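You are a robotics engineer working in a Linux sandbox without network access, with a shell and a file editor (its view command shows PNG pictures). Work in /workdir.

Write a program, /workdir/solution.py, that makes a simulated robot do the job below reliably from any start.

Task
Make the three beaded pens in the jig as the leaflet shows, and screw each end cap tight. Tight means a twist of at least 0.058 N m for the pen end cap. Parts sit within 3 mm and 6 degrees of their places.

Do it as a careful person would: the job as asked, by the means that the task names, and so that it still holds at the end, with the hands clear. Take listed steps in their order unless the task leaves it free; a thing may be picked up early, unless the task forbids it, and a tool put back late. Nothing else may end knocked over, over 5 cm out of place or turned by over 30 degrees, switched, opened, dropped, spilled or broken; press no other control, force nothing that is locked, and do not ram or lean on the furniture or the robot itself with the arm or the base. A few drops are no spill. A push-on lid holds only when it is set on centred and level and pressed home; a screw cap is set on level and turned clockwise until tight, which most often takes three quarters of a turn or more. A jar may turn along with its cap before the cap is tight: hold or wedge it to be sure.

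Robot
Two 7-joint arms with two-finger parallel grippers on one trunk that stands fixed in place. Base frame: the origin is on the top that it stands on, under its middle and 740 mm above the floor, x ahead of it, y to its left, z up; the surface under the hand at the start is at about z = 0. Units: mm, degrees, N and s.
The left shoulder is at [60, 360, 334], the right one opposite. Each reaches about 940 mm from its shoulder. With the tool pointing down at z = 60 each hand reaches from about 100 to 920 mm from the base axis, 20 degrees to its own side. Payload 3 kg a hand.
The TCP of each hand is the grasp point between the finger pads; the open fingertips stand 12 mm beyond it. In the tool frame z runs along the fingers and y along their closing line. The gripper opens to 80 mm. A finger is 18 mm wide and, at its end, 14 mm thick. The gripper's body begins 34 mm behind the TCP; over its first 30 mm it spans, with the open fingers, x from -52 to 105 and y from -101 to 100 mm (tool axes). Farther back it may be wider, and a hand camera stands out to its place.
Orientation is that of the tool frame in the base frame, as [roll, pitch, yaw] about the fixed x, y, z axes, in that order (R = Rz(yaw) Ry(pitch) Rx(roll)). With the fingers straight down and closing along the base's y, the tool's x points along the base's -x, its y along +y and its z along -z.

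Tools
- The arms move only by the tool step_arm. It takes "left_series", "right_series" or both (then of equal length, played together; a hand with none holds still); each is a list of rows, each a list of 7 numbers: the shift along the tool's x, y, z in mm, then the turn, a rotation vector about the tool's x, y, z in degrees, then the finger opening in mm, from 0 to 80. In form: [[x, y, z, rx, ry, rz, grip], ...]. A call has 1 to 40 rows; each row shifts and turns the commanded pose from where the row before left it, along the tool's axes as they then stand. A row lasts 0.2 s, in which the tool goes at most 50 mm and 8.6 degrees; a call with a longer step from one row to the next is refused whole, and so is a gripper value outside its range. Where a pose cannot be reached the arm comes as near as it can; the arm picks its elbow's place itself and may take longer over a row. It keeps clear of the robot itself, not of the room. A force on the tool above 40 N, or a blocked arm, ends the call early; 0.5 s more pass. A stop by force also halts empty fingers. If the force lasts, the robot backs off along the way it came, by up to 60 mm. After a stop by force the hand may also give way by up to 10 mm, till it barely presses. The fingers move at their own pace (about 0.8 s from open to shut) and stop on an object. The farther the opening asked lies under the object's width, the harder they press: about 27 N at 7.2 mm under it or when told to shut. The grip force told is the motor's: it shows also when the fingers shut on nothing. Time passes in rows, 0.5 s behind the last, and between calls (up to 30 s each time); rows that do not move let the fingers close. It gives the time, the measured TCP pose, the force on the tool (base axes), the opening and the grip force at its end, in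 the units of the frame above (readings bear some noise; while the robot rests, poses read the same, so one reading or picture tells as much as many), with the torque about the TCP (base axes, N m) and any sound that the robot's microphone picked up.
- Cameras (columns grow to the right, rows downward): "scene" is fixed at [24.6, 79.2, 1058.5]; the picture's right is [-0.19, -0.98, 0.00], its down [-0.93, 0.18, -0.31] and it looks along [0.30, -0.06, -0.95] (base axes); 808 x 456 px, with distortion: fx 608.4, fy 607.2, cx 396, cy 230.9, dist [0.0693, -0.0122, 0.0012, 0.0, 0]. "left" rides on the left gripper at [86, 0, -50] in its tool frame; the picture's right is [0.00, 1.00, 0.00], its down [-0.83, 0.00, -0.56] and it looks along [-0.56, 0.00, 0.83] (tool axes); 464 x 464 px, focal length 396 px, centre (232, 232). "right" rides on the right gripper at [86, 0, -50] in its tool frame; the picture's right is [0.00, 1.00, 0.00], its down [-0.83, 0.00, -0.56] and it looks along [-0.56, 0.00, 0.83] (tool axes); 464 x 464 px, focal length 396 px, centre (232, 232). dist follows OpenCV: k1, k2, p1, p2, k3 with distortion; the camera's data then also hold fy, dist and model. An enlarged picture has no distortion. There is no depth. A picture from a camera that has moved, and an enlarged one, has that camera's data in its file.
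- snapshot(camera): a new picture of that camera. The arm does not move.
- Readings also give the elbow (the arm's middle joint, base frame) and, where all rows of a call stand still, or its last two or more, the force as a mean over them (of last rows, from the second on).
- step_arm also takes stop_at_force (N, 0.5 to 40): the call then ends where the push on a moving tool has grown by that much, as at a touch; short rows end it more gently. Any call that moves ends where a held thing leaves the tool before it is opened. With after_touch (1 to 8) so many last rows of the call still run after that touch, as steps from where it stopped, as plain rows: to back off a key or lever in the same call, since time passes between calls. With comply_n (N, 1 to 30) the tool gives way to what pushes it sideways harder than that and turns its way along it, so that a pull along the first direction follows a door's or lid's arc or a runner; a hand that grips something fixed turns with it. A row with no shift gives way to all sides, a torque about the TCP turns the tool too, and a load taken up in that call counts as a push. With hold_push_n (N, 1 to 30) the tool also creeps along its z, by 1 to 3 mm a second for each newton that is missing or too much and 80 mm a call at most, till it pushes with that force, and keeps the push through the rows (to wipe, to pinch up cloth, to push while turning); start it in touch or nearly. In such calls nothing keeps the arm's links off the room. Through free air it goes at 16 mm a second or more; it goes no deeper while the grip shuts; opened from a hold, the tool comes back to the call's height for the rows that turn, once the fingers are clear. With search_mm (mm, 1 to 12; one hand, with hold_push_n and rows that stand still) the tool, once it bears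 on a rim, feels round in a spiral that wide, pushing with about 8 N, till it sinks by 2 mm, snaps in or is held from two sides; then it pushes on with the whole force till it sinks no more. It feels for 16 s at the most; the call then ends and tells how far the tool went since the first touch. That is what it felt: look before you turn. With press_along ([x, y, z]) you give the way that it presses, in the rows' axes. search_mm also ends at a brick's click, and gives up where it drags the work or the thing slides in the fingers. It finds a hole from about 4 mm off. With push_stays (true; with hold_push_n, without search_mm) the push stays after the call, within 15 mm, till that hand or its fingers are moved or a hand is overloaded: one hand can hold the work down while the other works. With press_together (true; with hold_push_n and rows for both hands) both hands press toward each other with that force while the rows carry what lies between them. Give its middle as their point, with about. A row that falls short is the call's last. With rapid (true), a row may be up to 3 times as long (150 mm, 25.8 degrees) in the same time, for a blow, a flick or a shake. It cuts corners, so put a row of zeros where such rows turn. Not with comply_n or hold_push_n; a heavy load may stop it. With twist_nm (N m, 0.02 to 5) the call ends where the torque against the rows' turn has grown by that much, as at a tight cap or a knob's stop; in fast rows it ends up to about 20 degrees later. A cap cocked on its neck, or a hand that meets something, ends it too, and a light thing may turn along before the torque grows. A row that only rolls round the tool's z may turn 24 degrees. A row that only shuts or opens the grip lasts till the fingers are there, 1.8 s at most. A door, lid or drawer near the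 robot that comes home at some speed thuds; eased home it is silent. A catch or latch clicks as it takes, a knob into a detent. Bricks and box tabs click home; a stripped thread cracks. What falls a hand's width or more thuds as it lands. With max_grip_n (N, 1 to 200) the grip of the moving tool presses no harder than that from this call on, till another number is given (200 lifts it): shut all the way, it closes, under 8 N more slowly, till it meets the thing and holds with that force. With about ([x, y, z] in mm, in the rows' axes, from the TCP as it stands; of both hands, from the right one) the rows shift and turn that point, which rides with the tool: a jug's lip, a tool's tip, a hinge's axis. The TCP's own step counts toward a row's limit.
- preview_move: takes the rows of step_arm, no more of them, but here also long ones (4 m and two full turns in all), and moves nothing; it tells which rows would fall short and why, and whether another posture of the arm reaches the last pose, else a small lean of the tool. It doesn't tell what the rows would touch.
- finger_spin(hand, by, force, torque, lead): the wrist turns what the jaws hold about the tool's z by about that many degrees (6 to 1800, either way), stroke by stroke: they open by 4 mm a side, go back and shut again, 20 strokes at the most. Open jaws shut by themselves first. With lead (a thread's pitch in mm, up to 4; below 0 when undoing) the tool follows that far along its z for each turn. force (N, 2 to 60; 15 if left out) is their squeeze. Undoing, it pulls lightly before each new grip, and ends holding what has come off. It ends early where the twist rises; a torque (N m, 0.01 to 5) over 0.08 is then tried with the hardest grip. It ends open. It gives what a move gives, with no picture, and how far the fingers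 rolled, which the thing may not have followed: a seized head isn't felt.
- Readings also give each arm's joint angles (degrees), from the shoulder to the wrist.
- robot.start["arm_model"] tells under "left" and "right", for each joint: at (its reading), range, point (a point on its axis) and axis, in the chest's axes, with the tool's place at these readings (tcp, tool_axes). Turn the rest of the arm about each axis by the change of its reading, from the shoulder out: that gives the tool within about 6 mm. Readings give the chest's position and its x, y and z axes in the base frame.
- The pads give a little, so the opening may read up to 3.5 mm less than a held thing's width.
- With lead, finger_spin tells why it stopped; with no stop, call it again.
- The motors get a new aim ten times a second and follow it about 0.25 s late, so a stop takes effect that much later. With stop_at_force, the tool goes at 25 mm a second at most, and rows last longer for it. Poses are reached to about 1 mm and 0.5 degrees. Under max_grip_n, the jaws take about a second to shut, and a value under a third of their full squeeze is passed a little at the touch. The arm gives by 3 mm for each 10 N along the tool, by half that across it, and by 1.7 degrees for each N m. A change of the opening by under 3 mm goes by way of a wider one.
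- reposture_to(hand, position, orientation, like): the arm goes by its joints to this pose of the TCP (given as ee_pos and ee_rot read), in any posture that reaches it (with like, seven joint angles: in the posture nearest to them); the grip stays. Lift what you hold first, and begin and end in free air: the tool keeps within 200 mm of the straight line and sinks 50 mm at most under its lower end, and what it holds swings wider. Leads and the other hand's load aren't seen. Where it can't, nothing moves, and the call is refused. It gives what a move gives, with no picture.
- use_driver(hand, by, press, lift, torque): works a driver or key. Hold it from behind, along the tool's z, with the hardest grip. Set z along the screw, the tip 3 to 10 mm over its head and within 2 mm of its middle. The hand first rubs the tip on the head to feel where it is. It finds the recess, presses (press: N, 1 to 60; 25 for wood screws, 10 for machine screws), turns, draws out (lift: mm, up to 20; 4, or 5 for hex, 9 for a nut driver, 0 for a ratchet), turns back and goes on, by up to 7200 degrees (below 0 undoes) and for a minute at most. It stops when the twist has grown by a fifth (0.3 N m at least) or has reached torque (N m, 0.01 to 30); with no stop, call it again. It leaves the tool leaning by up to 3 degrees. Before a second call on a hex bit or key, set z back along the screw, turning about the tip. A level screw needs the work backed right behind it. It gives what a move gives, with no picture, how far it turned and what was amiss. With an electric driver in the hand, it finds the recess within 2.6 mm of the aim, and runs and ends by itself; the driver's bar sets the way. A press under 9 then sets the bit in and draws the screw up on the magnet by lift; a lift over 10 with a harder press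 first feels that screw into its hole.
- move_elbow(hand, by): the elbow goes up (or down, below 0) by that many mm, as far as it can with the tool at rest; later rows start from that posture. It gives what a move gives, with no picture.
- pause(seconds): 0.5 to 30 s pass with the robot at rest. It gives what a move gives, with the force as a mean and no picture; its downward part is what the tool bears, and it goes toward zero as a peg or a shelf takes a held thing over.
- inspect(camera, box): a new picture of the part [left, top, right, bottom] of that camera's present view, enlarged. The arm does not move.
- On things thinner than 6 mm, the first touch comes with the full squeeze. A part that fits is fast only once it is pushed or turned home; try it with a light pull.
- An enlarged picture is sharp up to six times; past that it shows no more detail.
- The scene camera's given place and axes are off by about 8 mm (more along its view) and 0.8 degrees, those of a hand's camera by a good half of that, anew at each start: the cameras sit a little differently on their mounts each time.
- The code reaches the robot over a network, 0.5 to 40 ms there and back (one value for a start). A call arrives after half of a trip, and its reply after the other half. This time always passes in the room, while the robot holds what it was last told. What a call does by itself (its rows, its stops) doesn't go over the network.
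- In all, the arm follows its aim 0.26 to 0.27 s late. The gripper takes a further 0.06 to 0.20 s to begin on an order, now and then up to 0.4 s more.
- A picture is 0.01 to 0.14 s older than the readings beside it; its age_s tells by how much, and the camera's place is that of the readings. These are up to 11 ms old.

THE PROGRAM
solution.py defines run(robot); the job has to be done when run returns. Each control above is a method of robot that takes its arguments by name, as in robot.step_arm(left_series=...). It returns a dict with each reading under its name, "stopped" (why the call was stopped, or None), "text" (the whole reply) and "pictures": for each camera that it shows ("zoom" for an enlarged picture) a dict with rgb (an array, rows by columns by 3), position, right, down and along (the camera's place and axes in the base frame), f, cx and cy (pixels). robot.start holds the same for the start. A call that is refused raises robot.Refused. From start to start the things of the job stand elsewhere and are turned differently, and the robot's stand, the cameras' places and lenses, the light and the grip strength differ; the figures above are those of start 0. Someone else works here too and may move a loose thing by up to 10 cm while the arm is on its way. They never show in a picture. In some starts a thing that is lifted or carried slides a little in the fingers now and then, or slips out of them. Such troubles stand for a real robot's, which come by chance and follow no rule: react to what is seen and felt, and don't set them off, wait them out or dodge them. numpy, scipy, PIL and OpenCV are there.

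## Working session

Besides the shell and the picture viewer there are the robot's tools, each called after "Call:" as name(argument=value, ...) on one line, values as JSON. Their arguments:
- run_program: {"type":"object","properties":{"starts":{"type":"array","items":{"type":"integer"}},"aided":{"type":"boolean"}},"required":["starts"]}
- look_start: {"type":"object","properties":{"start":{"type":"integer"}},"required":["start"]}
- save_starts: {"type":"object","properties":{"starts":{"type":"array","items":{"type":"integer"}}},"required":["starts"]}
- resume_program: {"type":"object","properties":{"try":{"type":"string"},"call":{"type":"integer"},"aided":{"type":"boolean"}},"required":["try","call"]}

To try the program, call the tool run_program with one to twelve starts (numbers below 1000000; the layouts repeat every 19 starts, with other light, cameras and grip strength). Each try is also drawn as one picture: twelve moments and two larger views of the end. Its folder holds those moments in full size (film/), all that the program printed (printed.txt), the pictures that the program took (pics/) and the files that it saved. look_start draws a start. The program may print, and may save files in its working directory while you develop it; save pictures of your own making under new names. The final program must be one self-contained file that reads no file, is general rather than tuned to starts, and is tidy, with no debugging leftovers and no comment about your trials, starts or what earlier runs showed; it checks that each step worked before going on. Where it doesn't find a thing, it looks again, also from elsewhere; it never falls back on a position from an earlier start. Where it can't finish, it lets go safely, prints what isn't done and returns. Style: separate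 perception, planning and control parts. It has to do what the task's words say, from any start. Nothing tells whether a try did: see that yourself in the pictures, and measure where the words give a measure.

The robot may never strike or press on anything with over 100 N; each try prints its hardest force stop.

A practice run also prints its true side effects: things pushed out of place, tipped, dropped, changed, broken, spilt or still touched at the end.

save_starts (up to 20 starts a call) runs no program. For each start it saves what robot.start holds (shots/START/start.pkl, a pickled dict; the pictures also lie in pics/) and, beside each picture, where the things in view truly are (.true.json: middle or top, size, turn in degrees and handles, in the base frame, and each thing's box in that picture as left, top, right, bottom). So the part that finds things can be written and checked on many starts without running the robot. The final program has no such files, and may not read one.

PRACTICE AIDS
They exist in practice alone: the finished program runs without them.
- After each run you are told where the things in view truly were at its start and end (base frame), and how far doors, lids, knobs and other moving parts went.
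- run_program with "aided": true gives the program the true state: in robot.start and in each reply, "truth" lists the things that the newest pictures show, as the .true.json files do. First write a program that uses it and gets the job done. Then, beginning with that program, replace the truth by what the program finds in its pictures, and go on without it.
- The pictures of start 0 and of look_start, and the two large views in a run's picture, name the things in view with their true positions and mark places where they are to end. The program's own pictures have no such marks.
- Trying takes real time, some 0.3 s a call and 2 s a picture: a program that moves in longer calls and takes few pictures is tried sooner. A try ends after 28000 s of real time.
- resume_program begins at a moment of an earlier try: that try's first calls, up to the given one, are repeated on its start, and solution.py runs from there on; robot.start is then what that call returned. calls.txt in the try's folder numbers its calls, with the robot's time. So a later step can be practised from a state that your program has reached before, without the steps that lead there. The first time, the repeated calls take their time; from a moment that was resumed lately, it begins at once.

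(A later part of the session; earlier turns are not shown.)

```bash
cd /workdir && cat src/b2_fit.py src/b3_shapes.py
```

```text
# ======================================================================================
# Perception: fitting the edges of a known shape to pictures
# ======================================================================================

@dataclass
class Lines:
    """Edge samples: places, directions, the normals of the two faces that meet there, and
    the weight of a sample when it is an outline (one face seen) or a crease (both seen)."""
    at: np.ndarray
    along: np.ndarray
    face_a: np.ndarray
    face_b: np.ndarray
    outline: np.ndarray
    crease: np.ndarray

    @staticmethod
    def through(corners, face_a, face_b, outline, crease, step=1.0):
        """Samples a chain of corners; the normals are given once or for each link."""
        corners = np.asarray(corners, float)
        links = np.diff(corners, axis=0)
        lengths = np.linalg.norm(links, axis=1)
        marks = np.concatenate([[0.0], np.cumsum(lengths)])
        count = max(1, round(marks[-1] / step))
        spots = (np.arange(count) + 0.5) * marks[-1] / count
        i = np.searchsorted(marks, spots) - 1
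        faces = [np.broadcast_to(unit(face), links.shape)[i] for face in (face_a, face_b)]
        weights = [np.full(count, weight * marks[-1] / count) for weight in (outline, crease)]
        return Lines(corners[i] + unit(links[i]) * (spots - marks[i])[:, None], unit(links[i]), *faces, *weights)

    @staticmethod
    def join(parts):
        return Lines(*(np.concatenate([getattr(part, name) for part in parts]) for name in Lines.__annotations__))


class Shape:
    """A rigid shape: convex bodies give outlines, lines give all other edges."""

    def __init__(self, bodies=(), lines=(), hides=None):
        self.bodies, self.lines, self.hides = bodies, Lines.join(lines) if lines else None, hides
        self.points = np.vstack([*bodies, *([self.lines.at] if lines else [])])

    def about(self, point):
        """The same shape with its origin at a point of it."""
        hides = self.hides and (lambda at, sight: self.hides(at + point, sight))
        return Shape([body - point for body in self.bodies], [replace(self.lines, at=self.lines.at - point)], hides)

    def edges(self, eye):
        """Places, directions and weights of the edges seen from the eye (own frame)."""
        found = [self.outline_of(body, eye) for body in self.bodies]
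        if self.lines:
            lines, sight = self.lines, unit(eye - self.lines.at)
            a, b = (lines.face_a * sight).sum(1), (lines.face_b * sight).sum(1)
            weight = np.where(np.minimum(a, b) > 0.06, lines.crease, np.where(a * b < 0, lines.outline, 0.0))
            weight = weight * np.linalg.norm(cross(lines.along, sight), axis=1)
            found.append((lines.at[weight > 0], lines.along[weight > 0], weight[weight > 0]))
        at, along, weight = (np.concatenate(column) for column in zip(*found))
        if self.hides:
            seen = ~self.hides(at, unit(eye - at))
            at, along, weight = at[seen], along[seen], weight[seen]
        return at, along, weight

    @staticmethod
    def outline_of(body, eye, step=1.0):
        sight = unit(body.mean(0) - eye)
        side = unit(cross(sight, [0.6, 0.64, 0.48]))
        flat = (body - eye) @ np.column_stack([side, cross(sight, side)]) / ((body - eye) @ sight)[:, None]
        flat *= np.linalg.norm(body.mean(0) - eye)
        loop = cv2.convexHull(flat.astype(np.float32), returnPoints=False)[:, 0]
        loop = np.append(loop, loop[0])
        marks = np.concatenate([[0.0], np.cumsum(np.linalg.norm(np.diff(flat[loop], axis=0), axis=1))])
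        spots = np.arange(0.5 * step, marks[-1], step)
        i = np.searchsorted(marks, spots) - 1
        links = body[loop[i + 1]] - body[loop[i]]
        share = (spots - marks[i]) / (marks[i + 1] - marks[i])
        return body[loop[i]] + links * share[:, None], unit(links), np.full(len(spots), step)


def sample(image, pixels, border=cv2.BORDER_CONSTANT):
    pixels = np.asarray(pixels, np.float32)
    flat = pixels.reshape(-1, pixels.shape[-2], 2) if pixels.ndim > 2 else pixels[None]
    values = cv2.remap(image, flat, None, cv2.INTER_LINEAR, borderMode=border)
    return values.reshape(pixels.shape[:-1] + image.shape[2:])


def sharp_gradients(rgb, blur=1.0, shown=None):
    """Colour gradients without the soft ones of shadows and wood grain, scaled so that 1
    is what just stands out from the picture's own grain."""
    tone = np.sqrt(rgb.astype(np.float32) + 12.0)
    band = cv2.GaussianBlur(tone, (0, 0), blur) - cv2.GaussianBlur(tone, (0, 0), 2.6 * blur)
    gx, gy = (cv2.Scharr(band, cv2.CV_32F, dx, 1 - dx, scale=blur / 32) for dx in (1, 0))
    sizes = np.sqrt((gx ** 2 + gy ** 2).sum(2))
    floor = max(3.5 * np.percentile(sizes[::3, ::3] if shown is None or not shown.any() else sizes[shown], 35), 0.02)
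    return gx / floor, gy / floor


def edge_field(gx, gy, faint=2.0):
    """Complex picture: its size tells how clearly an edge is there (0 to 1), its angle is
    twice that of the edge's normal."""
    xx, yy, xy = (gx * gx).sum(2), (gy * gy).sum(2), (gx * gy).sum(2)
    return (xx - yy + 2j * xy) / (xx + yy + faint ** 2)


class Patch:
    """The part of a view round a place, made ready for edge fitting."""
    FINEST_MM = 0.11

    def __init__(self, view, place, reach):
        self.view = view
        mm_per_px, size = max(view.depth(place), 50.0) / view.f, np.array(view.rgb.shape[1::-1])
        low = np.clip(np.floor(view.project(place) - 1.25 * reach / mm_per_px), 0, size - 24).astype(int)
        high = np.clip(np.ceil(view.project(place) + 1.25 * reach / mm_per_px), low + 24, size).astype(int)
        crop = view.rgb[low[1]:high[1], low[0]:high[0]]
        self.zoom = min(1.0, mm_per_px / self.FINEST_MM)
        self.rgb = cv2.resize(crop, None, fx=self.zoom, fy=self.zoom, interpolation=cv2.INTER_AREA)
        self.low, self.mm_per_px = low, mm_per_px / self.zoom
        self.gx, self.gy = sharp_gradients(self.rgb)

    def project(self, points):
        return (self.view.project(points) - self.low + 0.5) * self.zoom - 0.5

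    def edges_of(self, shape, p, R):
        """The shape's visible edges: places in space, pixels, normals, weights."""
        at, along, weight = shape.edges(R.T @ (self.view.eye - p))
        at, along = p + at @ R.T, along @ R.T
        shown = self.view.shows(at)
        at, along, weight = at[shown], along[shown], weight[shown]
        pixels = self.project(at)
        tangent = unit(self.project(at + 0.1 * along) - pixels)
        return at, pixels, np.column_stack([-tangent[:, 1], tangent[:, 0]]), weight

    def nearest_edges(self, pixels, normals, reach_mm):
        """For each sample the offset (mm) along its normal to the likeliest edge of the
        same direction, and how clear that edge is (0 to 1)."""
        reach = max(reach_mm / self.mm_per_px, 1.0)
        steps = np.arange(-np.ceil(2 * reach), np.ceil(2 * reach) + 0.1, 0.5 if reach < 3 else 1.0)
        spots = pixels[:, None] + steps[:, None] * normals[:, None]
        gx, gy = sample(self.gx, spots), sample(self.gy, spots)
        across = ((gx * normals[:, None, :1] + gy * normals[:, None, 1:]) ** 2).sum(2)
        total = (gx ** 2 + gy ** 2).sum(2) + 1e-9
        size = np.sqrt(across)
        before, here, after = size[:, :-2], size[:, 1:-1], size[:, 2:]
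        around = ndimage.maximum_filter1d(size, int(7 / (steps[1] - steps[0])) | 1, axis=1)[:, 1:-1]
        clear = ((across / total) ** 4 * across / (across + 2.0))[:, 1:-1] * np.minimum(1.0, (here / (0.6 * around + 1e-9)) ** 2)
        clear = clear * ((here >= before) & (here >= after))
        offset = steps[1:-1] + 0.5 * (steps[1] - steps[0]) * (after - before) / np.maximum(2 * here - before - after, 1e-6)
        worth = clear * np.exp(-0.5 * np.minimum(offset / reach, 9.0) ** 2)
        rows, best = np.arange(len(pixels)), worth.argmax(1)
        return np.where(worth[rows, best] > 0, offset[rows, best], 0.0) * self.mm_per_px, worth[rows, best]


@dataclass
class Fit:
    p: np.ndarray
    R: np.ndarray
    support: float = 0.0        # share of the shape's edges that the pictures show
    evidence: float = 0.0       # length of shown edges less that of missing ones


def refine(shape, patches, p, R, spread=(5, 5, 5, 30, 30, 30), frame=np.eye(3), reaches=(1.0, 0.7, 0.5, 0.35, 0.25, 0.2)):
    """Moves the shape onto the pictures' edges. The spread (shifts and turns about the
    frame's axes) tells how far it may be from the pose given."""
    stiffness = 1.0 / np.square(np.maximum(spread, 1e-3))
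    moved = np.zeros(6)
    for reach in reaches:
        normal, right = np.diag(stiffness), -stiffness * moved
        for patch in patches:
            at, pixels, normals, weight = patch.edges_of(shape, p, R)
            if len(at):
                offset, worth = patch.nearest_edges(pixels, normals, reach)
                view = patch.view
                flat = (view.project(at) - view.centre) / view.f
                pull = np.column_stack([normals, -(normals * flat).sum(1)]) @ view.axes.T
                pull *= (view.f * patch.zoom * patch.mm_per_px / view.depth(at))[:, None]
                slope = np.hstack([pull @ frame, np.radians(cross(at - p, pull)) @ frame])
                trust = weight * worth / 0.3 ** 2
                normal, right = normal + slope.T @ (slope * trust[:, None]), right + slope.T @ (trust * offset)
        step = np.linalg.solve(normal, right)
        moved += step
        p, R = p + frame @ step[:3], turn(frame @ step[3:]) @ R
    return judge(shape, patches, p, R)


def judge(shape, patches, p, R, reach=0.22):
    shown = total = 0.0
    for patch in patches:
        _, pixels, normals, weight = patch.edges_of(shape, p, R)
        if len(weight):
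            shown += weight @ patch.nearest_edges(pixels, normals, reach)[1]
            total += weight.sum()
    return Fit(p, R, shown / max(total, 1e-6), (shown - 0.35 * total) / len(patches))


def best_fit(shape, patches, starts, **how):
    return max((refine(shape, patches, p, R, **how) for p, R in starts), key=lambda fit: fit.evidence)


def search(shape, patches, p, turns, shifts, keep):
    """Tries each of the turns at each of the shifts from p. Returns the best poses."""
    scores = np.zeros((len(turns), len(shifts)))
    for patch in patches:
        shrink = min(1.0, patch.mm_per_px / 0.45)
        field_ = edge_field(patch.gx, patch.gy)
        coarse = cv2.resize(np.dstack([field_.real, field_.imag]).astype(np.float32), None, fx=shrink, fy=shrink,
                            interpolation=cv2.INTER_AREA)
        coarse = cv2.GaussianBlur(coarse, (0, 0), 0.9) * max(1.0, 0.6 / shrink)
        moves = np.round((patch.project(p + shifts) - patch.project(p)) * shrink).astype(int)
        pad = np.abs(moves).max() + 1
        padded = np.pad(coarse[..., 0] + 1j * coarse[..., 1], pad).astype(np.complex64)
        moves, which = np.unique(moves @ [1, padded.shape[1]], return_inverse=True)
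        for k, R in enumerate(turns):
            _, pixels, normals, weight = patch.edges_of(shape, p, R)
            cells = np.clip(np.round((pixels + 0.5) * shrink - 0.5).astype(int), 0, np.array(coarse.shape[1::-1]) - 1) + pad
            wanted = (weight * (normals[:, 0] - 1j * normals[:, 1]) ** 2).astype(np.complex64)
            found = np.einsum("i,ij", wanted, padded.ravel()[(cells @ [1, padded.shape[1]])[:, None] + moves])
            scores[k] += (found.real - 0.2 * weight.sum())[which]
    return [(p + shifts[scores[k].argmax()], turns[k]) for k in np.argsort(-scores.max(1))[:keep]]


def shift_grid(reach, step, heights):
    across = np.arange(-reach, reach + 1e-6, step)
    return np.array(np.meshgrid(across, across, heights)).reshape(3, -1).T


# ======================================================================================
# Perception: the shapes of the things
# ======================================================================================

BOARD_TOP, HOLDER_TOP, PLATE_TOP, SOCKET_TOP = 8.0, 38.0, 12.0, 48.0
LEAFLET_HALF, LEAFLET_TOP, LEAFLET_SLOPE = 210.0, 265.0, 1.732
BARREL_HALF, COLLAR_TOP = 69.0, 11.0
SOCKETS_AT = np.array([[u, 8.0, SOCKET_TOP] for u in (-60.0, 0.0, 60.0)])       # in the jig's frame
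LABELS_AT = np.array([[u, -27.0, PLATE_TOP] for u in (-60.0, 0.0, 60.0)])
HOLDERS_AT = np.array([[45.0, v, BOARD_TOP] for v in (-60.0, 0.0, 60.0)])       # in the barrel board's frame
PEGS_AT = np.array([[u, v, BOARD_TOP] for u in (-60.0, 0.0, 60.0) for v in (-84.0, -28.0, 28.0, 84.0)])


def circle(radius, z, sides=24, start=0.0):
    angles = np.radians(start + 360.0 * np.arange(sides + 1) / sides)
    return np.column_stack([radius * np.cos(angles), radius * np.sin(angles), np.full(sides + 1, float(z))])


def turned_body(profile, sides=32):
    return np.vstack([circle(radius, z, sides)[:-1] for radius, z in profile])


def ring(radius, z, slope_a, slope_b, crease, outline=0.0, sides=24):
    """A circular edge between two faces whose normals rise by the slopes given."""
    outward = circle(1.0, 0.0, sides, 180.0 / sides)[:-1]
    faces = [outward * np.cos(np.radians(slope)) + UP * np.sin(np.radians(slope)) for slope in (slope_a, slope_b)]
    return Lines.through(circle(radius, z, sides), *faces, outline, crease)


def ridges(low, high, sides, crease, outline=0.0):
    """The lengthwise edges of a faceted body between two (radius, z) levels."""
    slope = np.arctan2(low[0] - high[0], high[1] - low[1])
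    faces = circle(np.cos(slope), np.sin(slope), sides, -180.0 / sides)
    return [Lines.through([a, b], faces[i], faces[i + 1], outline, crease)
            for i, (a, b) in enumerate(zip(circle(*low, sides)[:-1], circle(*high, sides)[:-1]))]


def round_bead_shape():
    profile = [(8.25 * np.cos(a), 8.25 * np.sin(a)) for a in np.radians(np.linspace(-64, 64, 17))]
    holes = [ring(radius, end * z, end * 90, end * 90, weight)
             for end in (-1, 1) for radius, z, weight in ((2.3, 6.0, 0.8), (3.4, 7.6, 0.8))]
    return Shape([turned_body(profile)], holes)


def wooden_bead_shape():
    profile = [(9.0 - 2.0 * (z / 11) ** 2, z) for z in np.linspace(-11, 11, 9)]
    ends = [edge for end in (-1, 1) for edge in (ring(7.0, end * 11, end * 90, end * 20, 1.0),
                                                 ring(3.35, end * 11, end * 90, end * 90, 1.5))]
    return Shape([turned_body(profile)], ends)


def lantern_shape():
    band, tip = (10.45, 4.05), (5.25, 10.8)
    lines = ridges((band[0], -band[1]), band, 8, 0.5) + ridges(band, tip, 8, 0.5)
    lines += ridges((tip[0], -tip[1]), (band[0], -band[1]), 8, 0.5)
    for end in (-1, 1):
        lines += [ring(band[0], end * band[1], 0, end * 37, 0.5, sides=8), ring(tip[0], end * tip[1], end * 37, end * 90, 1.0, sides=8),
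                  ring(3.2, end * tip[1], end * 90, end * 90, 1.0, sides=8)]
    return Shape([turned_body([(radius, end * z) for end in (-1, 1) for radius, z in (band, tip)], 8)], lines)


def cap_shape():
    profile = [(6.35, -7.5), (6.35, 3.7), (3.95, 6.5), (1.6, 7.2), (0.1, 7.4)]
    return Shape([turned_body(profile)], [ring(6.35, 3.7, 0, 45, 1.0), ring(6.35, 1.0, 0, 0, 0.6), ring(3.95, 6.5, 45, 72, 0.8),
                                          ring(6.35, -7.5, 0, -90, 1.0), ring(3.0, -7.5, -90, -90, 1.0)])


def daisy_shape():
    """The hole runs along z and the faces look along y."""
    half = 4.8

    def petal_radius(angle):
        return 9.05 + 2.3 * np.abs(np.cos(4 * angle))

    def hides(at, sight):
        x, y, z = np.moveaxis(at[:, None] + sight[:, None] * np.array([1.5, 3.0, 5.0, 8.0])[:, None], 2, 0)
        return ((np.abs(y) < half - 0.2) & (np.hypot(x, z) < petal_radius(np.arctan2(z, x)) - 0.5)).any(1)

    angles = np.radians(np.linspace(0, 360, 97))
    rim = petal_radius(angles)[:, None] * np.column_stack([np.cos(angles), 0 * angles, np.sin(angles)])
    rim[:, 2] = np.clip(rim[:, 2], -11, 11)
    face = np.array([0.0, 1.0, 0.0])
    sides = unit(cross(face, np.diff(rim, axis=0)))
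    lines = [Lines.through([corner - half * face, corner + half * face], sides[i - 1], sides[i], *((0.0, 0.3) if i % 12 == 6 else (1.0, 0.0)))
             for i, corner in enumerate(rim[:-1])]
    for end in (-1, 1):
        lines += [Lines.through(rim + end * half * face, end * face, sides, 1.0, 0.45),
                  Lines.through(circle(3.7, end * half)[:, [0, 2, 1]], end * face, end * face, 0.0, 0.8),
                  ring(2.2, end * 10.75, end * 90, end * 90, 2.5)]
    return Shape(lines=lines, hides=hides)


def barrel_shape(sunk=0.0, beaded=0.0):
    """About its middle; a corner points along x. It may stand in a hole that deep and carry
    beads that high."""
    def hides(at, sight):
        rises = np.array([[0.0], [0.15], [0.3], [0.5], [0.75], [1.0]]) * (COLLAR_TOP + beaded - at[:, 2])
        ahead = at + sight * (rises / np.maximum(sight[:, 2], 0.05))[..., None]
        within = np.hypot(ahead[..., 0], ahead[..., 1]) < 9.0
        return (within & (ahead[..., 2] >= COLLAR_TOP) & (rises > 0)).any(0)

    foot, shoulder = (6.35, max(sunk - BARREL_HALF, -55.0)), (6.35, 6.1)
    bodies = [turned_body([(1.5, COLLAR_TOP + 2), (1.5, BARREL_HALF - 1.1), (0.7, BARREL_HALF)], 16),
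              turned_body([(5.77, 6.1), (5.77, 9.7), (4.9, COLLAR_TOP)])]
    lines = [*ridges(foot, shoulder, 6, 0.5, 1.0), ring(*shoulder, 0, 90, 1.0, sides=6),
             ring(4.9, COLLAR_TOP, 40, 90, 0.7), ring(0.7, BARREL_HALF, 55, 90, 2.0, sides=12)]
    if not sunk:
        lines += [ring(*foot, 0, -30, 0.5, 1.5, sides=6), ring(4.0, -60.0, -20, -60, 0.0, 1.5)]
    return Shape(bodies, lines, hides if beaded else None)


def directions(step, lowest):
    """Frames whose z axes cover the sphere from straight up down to the given tilt."""
    frames = []
    for tilt in np.arange(0.0, lowest + 1, step):
        span = 180.0 if tilt == lowest == 90 else 360.0
        count = max(1, round(span * np.sin(np.radians(tilt)) / step))
        frames += [turn(tilt * heading(yaw)) for yaw in np.arange(count) * span / count]
    return frames


def spun(frames, angles):
    return [frame @ turn(angle * UP) for frame in frames for angle in angles]


def daisy_turns(step, rolls):
    """Standing on its petals, leaning or flat; turned by half a petal or more about its face's middle."""
    ways = [(0, step, rolls), (30, 2 * step, rolls[:2]), (60, 2 * step, rolls[:2]), (90, 180, np.arange(0, rolls[-1] + 12, 11.25))]
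    return [turn(yaw * UP) @ turn([lean, 0, 0]) @ turn([0, roll, 0])
            for lean, every, some in ways for yaw in range(0, 360 if lean % 90 else 180, every) for roll in some]


def rectangle(half_x, half_y, z, centre=(0.0, 0.0)):
    return np.array([[centre[0] + sx * half_x, centre[1] + sy * half_y, z] for sx, sy in ((1, -1), (1, 1), (-1, 1), (-1, -1), (1, -1))])


def slab(half_x, half_y, top):
    outward = circle(1.0, 0.0, 4)[:-1]
    return Lines.through(rectangle(half_x, half_y, top), UP, outward, 1.0, 0.7, step=3.0)


def printed(corners):
    return Lines.through(corners, UP, UP, 0.0, 1.0, step=3.0)


def board_shape(half_x, half_y):
    return Shape(lines=[slab(half_x, half_y, BOARD_TOP), printed(rectangle(half_x - 8, half_y - 8, BOARD_TOP))])


def socket_shape():
    """About the middle of its mouth; a corner points along x."""
    low, high = (11.8, PLATE_TOP - SOCKET_TOP), (11.8, 0.0)
    return Shape(lines=[*ridges(low, high, 6, 0.4, 1.0), ring(*high, 0, 90, 1.0, 1.0, sides=6), ring(*low, 0, -90, 0.0, 0.4, sides=6)])


def jig_shape():
    return Shape(lines=[slab(95.0, 42.5, PLATE_TOP)] + [printed(rectangle(18.0, 8.0, PLATE_TOP, at[:2])) for at in LABELS_AT])


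def leaflet_shape():
    """About the middle of the foot of its face, which leans back along x."""
    top = np.array([LEAFLET_TOP / LEAFLET_SLOPE, 0.0, LEAFLET_TOP])
    side, face = np.array([0.0, 1.0, 0.0]), [-LEAFLET_SLOPE, 0.0, 1.0]
    paper = [top - LEAFLET_HALF * side, -LEAFLET_HALF * side, LEAFLET_HALF * side, top + LEAFLET_HALF * side]
    frames = [[y * side + 0.04 * top, y * side + 0.85 * top] for y in (10.0 - LEAFLET_HALF, LEAFLET_HALF - 10.0)]
    return Shape(lines=[Lines.through(corners, face, face, 0.0, 1.0, step=3.0) for corners in [paper, *frames]])
```

```bash
cd /workdir && cat src/b5_survey.py dev/hook.py build.py lg.sh dev/ed.py dev/p1.py
```

```text
# ======================================================================================
# Perception: finding things on the table
# ======================================================================================

class Plan:
    """A grid over the work area, onto which views are laid out flat."""

    def __init__(self, cell, low=(40.0, -660.0), high=(660.0, 660.0)):
        self.cell, self.low = cell, np.array(low)
        self.xy = np.dstack(np.meshgrid(*(np.arange(a, b, cell) for a, b in zip(low, high))))
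        self.size = self.xy.shape[:2]

    def points(self, z):
        return np.dstack([self.xy, np.full(self.size, z)])

    def edges(self, view, z, faint=2.0):
        """The view's edge field as it would lie on a level, and the cells that it shows."""
        pixels, shown = view.project(self.points(z)), view.shows(self.points(z))
        blur = 0.4 * self.cell * view.f / (view.eye[2] - z)
        flat = sample(cv2.GaussianBlur(view.rgb, (0, 0), blur), pixels, cv2.BORDER_REPLICATE)
        return edge_field(*sharp_gradients(flat, shown=shown), faint) * shown, shown


PEG_BOARD, BARREL_BOARD = (board_shape(100, 120), range(-90, 90, 3)), (board_shape(100, 100), range(-45, 45, 3))
JIG = (jig_shape(), range(0, 360, 4))


def match_flat(shape, plan, field_, yaws):
    """Lays the shape's lines on an edge field at each yaw. Returns the best place and turn."""
    size = [cv2.getOptimalDFTSize(n + 50) for n in plan.size]
    spectrum, best = fft.fft2(field_.astype(np.complex64), size), (-np.inf, None, None)
    for yaw in yaws:
        R = turn(yaw * UP)
        cells, along = np.round(shape.lines.at @ R.T / plan.cell).astype(int), shape.lines.along @ R.T
        stamp = np.zeros(size, np.complex64)
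        np.add.at(stamp, (cells[:, 1], cells[:, 0]), -(along[:, 0] + 1j * along[:, 1]) ** 2)
        score = fft.ifft2(spectrum * fft.fft2(stamp).conj()).real[:plan.size[0], :plan.size[1]]
        cell = np.unravel_index(score.argmax(), plan.size)
        best = max(best, (score[cell], np.append(plan.xy[cell], 0.0), R), key=lambda entry: entry[0])
    return best[1:]


def find_flat(shapes, views):
    """Finds flat things, each given with the yaws that it may have, in views from above."""
    plan = Plan(2.0)
    fields, shown = zip(*(plan.edges(view, BOARD_TOP) for view in views))
    field_ = sum(fields) / np.maximum(np.sum(shown, 0), 1)
    field_ = ndimage.gaussian_filter(field_.real, 0.8) + 1j * ndimage.gaussian_filter(field_.imag, 0.8)
    fits = []
    for shape, yaws in shapes:
        p, R = match_flat(shape, plan, field_, yaws)
        patches = [Patch(view, p, 150) for view in sorted(views, key=lambda view: np.linalg.norm(view.eye - p))[:4]]
        fits.append(refine(shape, patches, p, R, spread=(5, 5, 0, 0, 0, 5), reaches=(3, 2, 1.2, 0.8, 0.5, 0.5)))
        field_ = field_ * (np.abs((plan.points(0) - p) @ R)[..., :2] > np.abs(shape.points[:, :2]).max(0) + 3).any(-1)
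    return fits


def find_leaflet(spots, views):
    """Finds the leaflet's face among the spots, then its sides in the views."""
    spots = spots[(np.abs(spots - [500, 0, 145]) < [300, 600, 120]).all(1)]
    best = (0, 0.0, 0.0)
    for yaw in np.arange(-60, 60, 0.5):
        feet = np.sort(spots @ heading(yaw) - spots[:, 2] / LEAFLET_SLOPE)
        counts = np.searchsorted(feet, feet + 3.0) - np.arange(len(feet))
        best = max(best, (counts.max(), yaw, feet[counts.argmax()] + 1.5)) if len(feet) else best
    count, yaw, foot = best
    if count < 30:
        return None
    R, shape = turn(yaw * UP), leaflet_shape()
    x, y, z = (spots @ R).T
    low, high = np.percentile(y[np.abs(x - z / LEAFLET_SLOPE - foot) < 2], [2, 98])
    patches = [Patch(view, R @ [foot + 60, (low + high) / 2, 100], 500) for view in views]
    middles = np.arange(min(high - LEAFLET_HALF, (low + high) / 2) - 5, max(low + LEAFLET_HALF, (low + high) / 2) + 10, 5.0)
    return best_fit(shape, patches, [(R @ [foot, middle, 0], R) for middle in middles], spread=(2, 5, 0, 0, 0, 0.5), frame=R, reaches=(3, 1.5, 0.8))


def read_labels(jig, views):
    """The jig's three places, each with its label's colour."""
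    hsv = [colour_at([view for view in views if view.shows(at)], at, 5.0) for at in jig.p + LABELS_AT @ jig.R.T]
    misfits = [[min(colour_misfit(x, name), 4.0) if name != "black" else 2.0 for name in BARREL.colours] for x in hsv]
    return [Pen(BARREL.colours[j], i) for i, j in zip(*optimize.linear_sum_assignment(misfits))]


def round_spots(scene, view, level=12.0):
    """Places where the view shows a small closed outline, and how clearly."""
    corners = view.on_level(np.array(view.rgb.shape[1::-1]) * [[0, 0], [0, 1], [1, 0], [1, 1]], level)[:, :2]
    plan = Plan(0.9, np.maximum(corners.min(0), [40, -700]), np.minimum(corners.max(0), [680, 700]))
    field_, shown = plan.edges(view, level, faint=5.0)
    x, y = np.meshgrid(*2 * [plan.cell * np.arange(-17, 18)])
    scores = []
    for radius in (5.0, 6.5, 8.3, 10.0, 11.5):
        band = np.exp(-0.5 * ((np.hypot(x, y) - radius) / (0.12 * radius)) ** 2)
        wanted = np.exp(2j * np.arctan2(y, x)) * band / band.sum()
        scores.append(sum(cv2.filter2D(take(field_).astype(np.float32), -1, take(wanted)) for take in (np.real, np.imag)))
    score = np.max(scores, 0)
    peaks = (score == ndimage.maximum_filter(score, 13)) & (score > 0.22) & shown
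    screens, pegs, spots = scene.screens(), scene.pegs(), []
    for clear, small, place in zip(score[peaks], np.argmax(scores, 0)[peaks] < 2, plan.points(level)[peaks]):
        if in_sight(screens, view.eye, place, 2.0) and not (small and distance_to(pegs, place) < 1.5):
            spots.append((clear, view.on_level(view.project(place), scene.level(place) + level)))
    return spots


def identify(views, place, shifts, spread_z, finely):
    """The small part that the views show near a place, if any."""
    patches, hsv, best = [Patch(view, place, 14 + np.abs(shifts).max()) for view in views], colour_at(views, place, 6.0), (0.0, None)
    for kind in (ROUND, WOODEN, LANTERN, CAP, DAISY):
        if min(colour_misfit(hsv, name) for name in kind.colours) < 3.0:
            starts = search(kind.shape, patches, place, kind.turns[finely], shifts, 4)
            fit = best_fit(kind.shape, patches, starts, spread=(5, 5, spread_z, 30, 30, 30))
            part = Part(kind, fit.p, fit.R, colour_at(views, fit.p, 0.7 * kind.radius), fit.support)
            worth = fit.evidence - 3 * min(colour_misfit(part.hsv, name) for name in kind.colours) ** 2
            best = max(best, (worth, part if fit.support > 0.4 else None), key=lambda entry: entry[0])
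    return best[1]


def clear_views(scene, views, place, count):
    """The nearest views in which nothing stands before a place."""
    screens = scene.screens()
    views = [view for view in views if view.shows(place + circle(9, 0, 6)).all() and in_sight(screens, view.eye, place)]
    return sorted(views, key=lambda view: np.linalg.norm(view.eye - place))[:count]


def find_small_parts(scene, views, wanted, most):
    """Looks at the clearest spots of the views, at the places that are wanted."""
    spots, tried, parts = [spot for view in views for spot in round_spots(scene, view)], [], []
    for _, place in sorted(spots, key=lambda spot: -spot[0]):
        if len(tried) < most and wanted(place) and all(np.linalg.norm(place - other) > 8 for other in tried) \
                and all(np.linalg.norm((place - part.p)[:2]) > part.kind.radius + 2 for part in parts):
            tried.append(place)
            place = np.append(place[:2], scene.level(place) + 9.0)
            seeing = clear_views(scene, views, place, 2)
            parts += filter(None, [identify(seeing, place, shift_grid(9.0, 1.0, [0.0]), 2.5, False)] if seeing else [])
    parts.sort(key=lambda part: -part.support)
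    return [part for i, part in enumerate(parts)
            if all(np.linalg.norm((part.p - other.p)[:2]) > 0.6 * (part.kind.radius + other.kind.radius) for other in parts[:i])]


def measure_part(part, views):
    """What close views show at a part's place."""
    found = identify(views, part.p, shift_grid(6.0, 0.7, np.arange(-3.0, 4.0, 1.5)), 4.0, True)
    return found and stood_up(found)


def stood_up(part):
    """A part that is nearly upright stands exactly so."""
    return replace(part, R=turn_onto(part.axis, UP * np.sign(part.axis[2])) @ part.R) if part.lean < 6 else part


def measure_barrel(views, foot, yaw, sunk, beaded=0.0, lean=2.4):
    """The barrel that stands in a hole with its foot at that place."""
    shape, pivot = barrel_shape(sunk, beaded), foot + sunk / 2 * UP
    patches = [Patch(view, foot + (sunk / 2 + BARREL_HALF + 10) * UP, 55) for view in views]
    turns = [turn(tilt) @ turn(yaw * UP) for tilt in shift_grid(lean, 0.6, [0.0])]
    starts = [(pivot + (BARREL_HALF - sunk / 2) * R[:, 2], R) for R in turns]
    starts.sort(key=lambda start: -judge(shape, patches, *start, reach=0.7).evidence)
    fit = best_fit(shape, patches, starts[:4], spread=(2, 2, 1, 2, 2, 8))
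    starts = sorted(((fit.p, R) for R in spun([fit.R], range(-28, 30, 4))), key=lambda start: -judge(shape, patches, *start, reach=0.3).evidence)
    fit = best_fit(shape, patches, starts[:3], spread=(1, 1, 1, 1, 1, 4), reaches=(0.35, 0.25, 0.2, 0.2))
    return Part(BARREL, fit.p, fit.R, colour_at(views, fit.p - 14 * fit.R[:, 2], 3.0), fit.support)


def find_barrels(scene, views):
    """The barrels that stand in their holders."""
    found = []
    for foot in scene.holders():
        seeing = [view for view in views if view.shows(foot + [[0, 0, 30], [0, 0, 85]]).all()]
        seeing.sort(key=lambda view: abs(angle_between(view.eye - foot - 60 * UP, UP) - 30))
        found += [measure_barrel(seeing[:3], foot, bearing(scene.barrel_board.R[:, 0]), HOLDER_TOP - BOARD_TOP, lean=1.2)] if seeing else []
    return [part for part in found if part.support > 0.25]


def measure_socket(views, place, jig_R, heights=(0.0,)):
    shape, R = socket_shape(), jig_R @ turn(90 * UP)
    patches = [Patch(view, place - 10 * UP, 28) for view in views]
    starts = search(shape, patches, place, spun([R], (-3, 0, 3)), shift_grid(5.0, 0.5, heights), 2)
    return best_fit(shape, patches, starts, spread=(3, 3, 0.5, 0, 0, 3))


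def measure_again(part, view):
    """Where one more view shows a part that may have shifted a little on the table."""
    shape = barrel_shape(HOLDER_TOP - BOARD_TOP) if part.kind is BARREL else part.kind.shape
    fit = refine(shape, [Patch(view, part.p, 0.5 * part.kind.length + 10)], part.p, part.R, spread=(0.7, 0.7, 0.1, 0.3, 0.3, 1))
    return replace(part, p=fit.p, R=fit.R, support=fit.support)


def measure_load(gripped, view):
    """Where a view of the hand's own camera shows the part that it holds (tool frame). From
    where it was gripped, the part can slide down between the pads and swing about them."""
    kind, part = gripped.kind, gripped.carried(view.tool_p, view.tool_R)
    spare = max(kind.length / 2 - kind.radius, 0.0)
    pivot = np.clip(-gripped.p @ gripped.axis, -spare, spare) * UP
    shape, patches = kind.shape.about(pivot), [Patch(view, part.p, 0.5 * kind.length + 14)]
    swings = np.arange(-6.0, 6.1, 0.6) if kind is BARREL else np.arange(-24.0, 25.0, 6.0)
    starts = search(shape, patches, part.p + part.R @ pivot, [turn(swing * view.tool_R[:, 1]) @ part.R for swing in swings],
                    np.outer(np.arange(-2.0, 12.0, 0.5), -UP), 3)
    fits = [refine(shape, patches, p, R, spread=(0.05, 0.5, 2.0, 1, 4, 3), frame=view.tool_R) for p, R in [(part.p + part.R @ pivot, part.R), *starts]]
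    fit = max(fits, key=lambda fit: fit.evidence + 2.0 * (fit is fits[0]))
    return replace(gripped, p=fit.p - fit.R @ pivot, R=fit.R, support=fit.support).seen_from(view.tool_p, view.tool_R)


def measure_seat(kind, pen, views, R):
    """Where on a pen's rod the views show a part of that kind, near its seat or above it."""
    barrel, seat = pen.barrel, seat_height(kind, pen)
    patches = [Patch(view, barrel.p + (seat + 4) * barrel.axis, 26) for view in views]
    shifts = np.array([rise * barrel.axis + shift for rise in np.arange(-2.0, 12.0, 0.7) for shift in shift_grid(1.5, 0.5, [0.0])])
    starts = search(kind.shape, patches, barrel.p + seat * barrel.axis, spun([R], (-12, -6, 0, 6, 12) if kind.period else (0,)), shifts, 3)
    return best_fit(kind.shape, patches, starts, spread=(0.7, 0.7, 3, 2, 2, 8))


def seat_height(kind, pen):
    """How far above its barrel's middle the middle of a pen's next part comes to lie."""
    return BARREL_HALF + 2.9 if kind is CAP else COLLAR_TOP + pen.beaded + kind.length / 2
# ---- development logging
import time as _time, pickle as _pickle, traceback as _tb, functools as _ft, copy as _copy
np.set_printoptions(precision=1, suppress=True, linewidth=220)
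_D = dict(truth=[], t=0.0, pics=0, log=open('log.txt', 'w', buffering=1), rec=[], t0=_time.time(), calls=0, all={})
def _say(*a): print('%4d %5.0f' % (_D['calls'], _D['t']), *a, file=_D['log'])
def _near(p, word=''):
    T = [t for t in _D['truth'] if word in t['name'] and not any(w in t['name'] for w in ('board', 'leaflet', 'jig'))]
    if not T: return ''
    t = min(T, key=lambda t: np.linalg.norm(np.array(t['centre']) - p))
    return f"<{t['name'].replace('round ','').replace('pen ','')} err {p - t['centre']} yaw {t['yaw']:.0f} tilt {t['tilt']}>"
def _ps(q): return 'None' if not q else f"{getattr(getattr(q,'kind',None),'name','')} {q.p} lean {angle_between(q.R[:,2],UP):.1f} yaw {bearing(q.R[:,0]):.1f} sup {q.support:.2f}"
_call = Arm.call
def _call2(self, control, **k):
    r = _call(self, control, **k); _D['calls'] += 1; _D['t'] = r.get('time', _D['t'])
    if r.get('truth') is not None and r.get('pictures'): _D['truth'] = r['truth']
    if r.get('truth'): _D['last'] = r['truth']
    if r.get('pictures'):
        for q in r['pictures'].values(): _D['pics'] += 1; q['index'] = _D['pics']
    odd = {a: b for a, b in r.items() if 'out of reach' in a or a == 'heard'}
    if r.get('stopped') or odd: _say('  STOP', self.name, control, (r.get('stopped') or '')[:70], odd, self.p, 'F', self.read('force'))
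    if control == 'finger_spin': _say('  spin', r['fingers rolled'], r['strokes'], self.p)
    return r
Arm.call = _call2
_vinit = View.__init__
def _vinit2(self, picture, camera, opening):
    _vinit(self, picture, camera, opening); self.index = picture.get('index'); self.truth = _D['truth']
View.__init__ = _vinit2
def _plain(x):
    if isinstance(x, View): return dict(view=x.index, size=x.rgb.shape[0], f=x.f, centre=x.centre, nominal=x.nominal, opening=x.opening, cam=_copy.deepcopy(vars(x.camera)), truth=x.truth)
    if isinstance(x, Part): return dict(part=x.kind.name, p=x.p, R=x.R, hsv=x.hsv, support=x.support)
    if isinstance(x, Fit): return dict(fit=1, p=x.p, R=x.R, support=x.support)
    if isinstance(x, Kind): return dict(kind=x.name)
    if isinstance(x, Camera): return dict(camera=_copy.deepcopy(vars(x)))
    if isinstance(x, Pen): return dict(pen=x.colour, index=x.index, stack=_plain(x.stack), barrel=_plain(x.barrel))
    if isinstance(x, Scene): return dict(scene={k: _plain(v) for k, v in vars(x).items() if k != 'fixed'})
    if isinstance(x, (list, tuple)): return [_plain(y) for y in x]
    return None if callable(x) else x
def _record(name, show):
    f = globals()[name]
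    def g(*a, **k):
        args = _plain(a); t = _time.process_time(); r = f(*a, **k)
        _D['rec'].append((name, args, k, _plain(r)))
        _say(f'  #{len(_D["rec"]) - 1} {name} {_time.process_time() - t:.1f}s', show(r, *a)); return r
    globals()[name] = g
_record('measure_part', lambda r, part, views: f"{len(views)}v {_ps(r)} " + (f"hsv {r.hsv.round(2).tolist()} " + _near(r.p) if r else _near(part.p)))
_record('measure_barrel', lambda r, views, *a: f"{len(views)}v {_ps(r)} tip {r.tip} " + _near(r.p, 'pen barrel'))
_record('measure_socket', lambda r, views, place, *a: f"{len(views)}v {_ps(r)} moved {r.p - place}")
_record('measure_again', lambda r, part, view: f"sup {r.support:.2f} moved {r.p - part.p} tip {r.tip - part.tip} " + _near(r.p))
_record('measure_load', lambda r, load, view: f"sup {r.support:.2f} at {r.p} axis {np.round(100 * r.axis).astype(int)} moved {r.p - load.p} " + _near(r.carried(view.tool_p, view.tool_R).p))
_record('measure_seat', lambda r, kind, pen, views, R: f"{len(views)}v {_ps(r)} " + _near(r.p))
_record('calibrate_near', lambda r, cam, S, m: f"{len(S)} res {r:.2f} err {cam.error.round(2).tolist()} off {cam.arm_offset.round(2).tolist()}")
_record('find_small_parts', lambda r, *a: ' '.join(f"{q.kind.name[:3]}{q.support:.2f}({q.p[0]:.0f},{q.p[1]:.0f})" for q in r))
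def _trace(cls, name, before=None, after=None):
    f = getattr(cls, name)
    def g(self, *a, **k):
        if before: _say(name, before(self, *a, **k))
        r = f(self, *a, **k)
        if after: _say(' ' + name, '->', after(r, self, *a, **k))
        return r
    setattr(cls, name, g)
def _po(q): return f"{q.p} yaw {q.yaw:.0f} tilt {q.tilt:.0f}"
_trace(Assembly, 'fit', lambda s, pen, kind, colour: f"======== {colour} {kind.name} -> {pen.colour}  real {_time.time() - _D['t0']:.0f} cpu {_time.process_time():.0f}")
_trace(Assembly, 'pick', None, lambda r, s, arm, *a: f"{arm.name} {_po(r.pose)} cost {r.cost:.1f} direct {r.direct} width {arm.width} of {r.width:.1f} F {arm.read('gripper_force')} q {np.round(arm.read('joint angles')).astype(int)}")
_trace(Assembly, 'enter', lambda s, arm, goal, mouth, way: f"goal {_po(goal)} mouth {mouth}", lambda r, s, arm, goal, *a: f"{r} {arm.p - goal.p} F {arm.read('force')}")
_trace(Assembly, 'recover', lambda s: 'SETBACK ' + _tb.format_exc().strip().splitlines()[-1])
_trace(Assembly, 'set_down', None, lambda r, s, arm: _po(arm.pose))
_trace(Assembly, 'tighten', lambda s, pen: pen.colour, lambda r, *a: r)
_trace(Cell, 'survey', None, lambda r, s: f"jig {_ps(s.scene.jig)} leaflet {_ps(s.scene.leaflet)} " + str([a.camera.error.round(2).tolist() + a.camera.arm_offset.round(2).tolist() for a in s.arms]))
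_trace(Cell, 'refind_jig', lambda s, arm: 'JIG', lambda r, s, arm: _ps(s.scene.jig))
_trace(Cell, 'sweep_table', lambda s, shift: shift)
_go = Cell.go
def _go2(self, arm, goal, opening):
    r = _go(self, arm, goal, opening)
    if not r: _say('  NOWAY', arm.name, _po(arm.aim), '->', _po(goal), np.round(arm.read('joint angles')).astype(int))
    return r
Cell.go = _go2
_tw = Arm.twist
def _tw2(self, n):
    r = _tw(self, n)
    if n > 5: _say(f'  twist {r:.3f} yaw {self.aim.yaw:.1f}', ' '.join(f"{t['name'][-9:]} {t['yaw']:.0f}" for t in _D.get('last', []) if np.linalg.norm((t['centre'] - self.p)[:2]) < 9))
    return r
Arm.twist = _tw2
_run = run
def run(robot):
    try: _run(robot)
    except Exception: _say(_tb.format_exc()); print(_tb.format_exc()[-600:])
    _say('END real %.0f cpu %.0f' % (_time.time() - _D['t0'], _time.process_time()))
    _pickle.dump(_D['rec'], open('rec.pkl', 'wb')); print(' ' * 2500)
"""python3 build.py [dev]  -> solution.py"""
import glob,sys
s=''.join(open(f).read() for f in sorted(glob.glob('/workdir/src/*.py')))
for extra in sys.argv[1:]: s+='\n\n'+open(f'/workdir/dev/{extra}.py').read()
compile(s,'solution.py','exec'); open('/workdir/solution.py','w').write(s); print(len(s.splitlines()),'lines')
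#!/bin/bash
# lg.sh RUN [grep pattern]: the notable lines
grep -E "${2:-====|SETBACK|NOWAY|STOP|spin|twist|tighten|enter -> False|JIG|sweep|END|Trace|set_down}" runs/$1/log.txt | grep -v "the force on the tool changed by as" | sed 's/<run_path>.//; s/stopped in //; s/ step_arm//' | cut -c1-${3:-170} | awk '{k=$1 $3; if(k==p){n++; if(n>0) next} else n=0; p=k; print}'
def sub(f,a,b,n=1):
    import glob
    f=glob.glob(f'/workdir/src/{f}*.py')[0]
    s=open(f).read(); assert a in s,(f,a); open(f,'w').write(s.replace(a,b) if n==0 else s.replace(a,b,n))
def redef(f,start,new):
    """replace the def/class that begins with `start` (with its indentation) by new text"""
    import glob,re
    f=glob.glob(f'/workdir/src/{f}*.py')[0]
    L=open(f).read().split('\n'); hits=[i for i,l in enumerate(L) if l.lstrip().startswith(start)]; assert len(hits)==1,(f,start,hits)
    i=hits[0]; ind=len(L[i])-len(L[i].lstrip()); j=i+1
    while j<len(L) and (not L[j].strip() or len(L[j])-len(L[j].lstrip())>ind): j+=1
    while not L[j-1].strip(): j-=1
    if not new.strip():
        while j<len(L) and not L[j].strip(): j+=1
        L[i:j]=[]
    else: L[i:j]=new.strip('\n').split('\n')
    open(f,'w').write('\n'.join(L))
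import os; os.environ['OMP_NUM_THREADS']='1'; os.environ['OPENBLAS_NUM_THREADS']='1'
exec(open('/workdir/dev/f4.py').read().split("if __name__=='__main__':\n  FAINT")[0])
def kins(n):
    s=pickle.load(open(f'shots/{n}/start.pkl','rb'))
    return [Kinematics(s['arm_model'][h],np.array(s['chest position']),np.transpose(s['chest axes'])) for h in('left','right')]
def kind_of(name): return next(k for w,k in(('round',ROUND),('wooden',WOODEN),('lantern',LANTERN),('daisy',DAISY),('cap',CAP)) if w in name)
def full_scene(n):
    sc=cached_scene(n); out=[]
    for t in small_truth(n):
        k=kind_of(t['name']); q=Part(k,np.array(t['centre']),turn(t['yaw']*UP)@turn([t['tilt'],0,0]),None,0.7); sc.parts.append(q); out.append((t['name'],q))
    return sc,out
if __name__=='__main__':
  for n in map(int,sys.argv[1:]):
    sc,P=full_scene(n); KK=kins(n); P+=[('barrel',q) for q in sc.parts[:3]]
    pen=sc.pens[1]
    for name,q in P:
        if 'yellow' in name or 'black bead' in name: continue
        o=f'{n} {name[-12:]:12s} {q.p[:2].round()} {q.lean:.0f}: '
        pen.barrel=None if q.kind is BARREL else Part(BARREL,sc.socket(pen)+[0,0,33],np.eye(3),None)
        for k in KK:
            t0=time.time(); g=next(grasps(sc,k,q),None); t1=time.time()
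            if not g: o+=f'none {t1-t0:.1f}s | '; continue
            pl=next(placings(sc,k,g.load,g.opening,pen,g.pose.yaw),None); t2=time.time()
            v=next(viewpoints(sc,k,q.p if q.kind is not BARREL else q.tip,(110,180,260),0,20,None,[],q),None); t3=time.time()
            r=pl and next(routes(sc,k,g.pose.raised(30),pl.pose.raised(50),g.opening,g.load),None); t4=time.time()
            o+=f'c{g.cost:.1f} y{g.pose.yaw:.0f} t{g.pose.tilt} z{g.pose.p[2]:.1f} d{int(g.direct)} -> '+(f'y{pl.pose.yaw:.0f} t{pl.pose.tilt:.0f}' if pl else 'NOPL')+(f' v{v.cost:.1f}' if v else ' NOVIEW')+(f' h{r[0][0].p[2]:.0f}' if r else ' NOROUTE')+' %.1f %.1f %.1f %.1f | '%(t1-t0,t2-t1,t3-t2,t4-t3)
        print(o)
```

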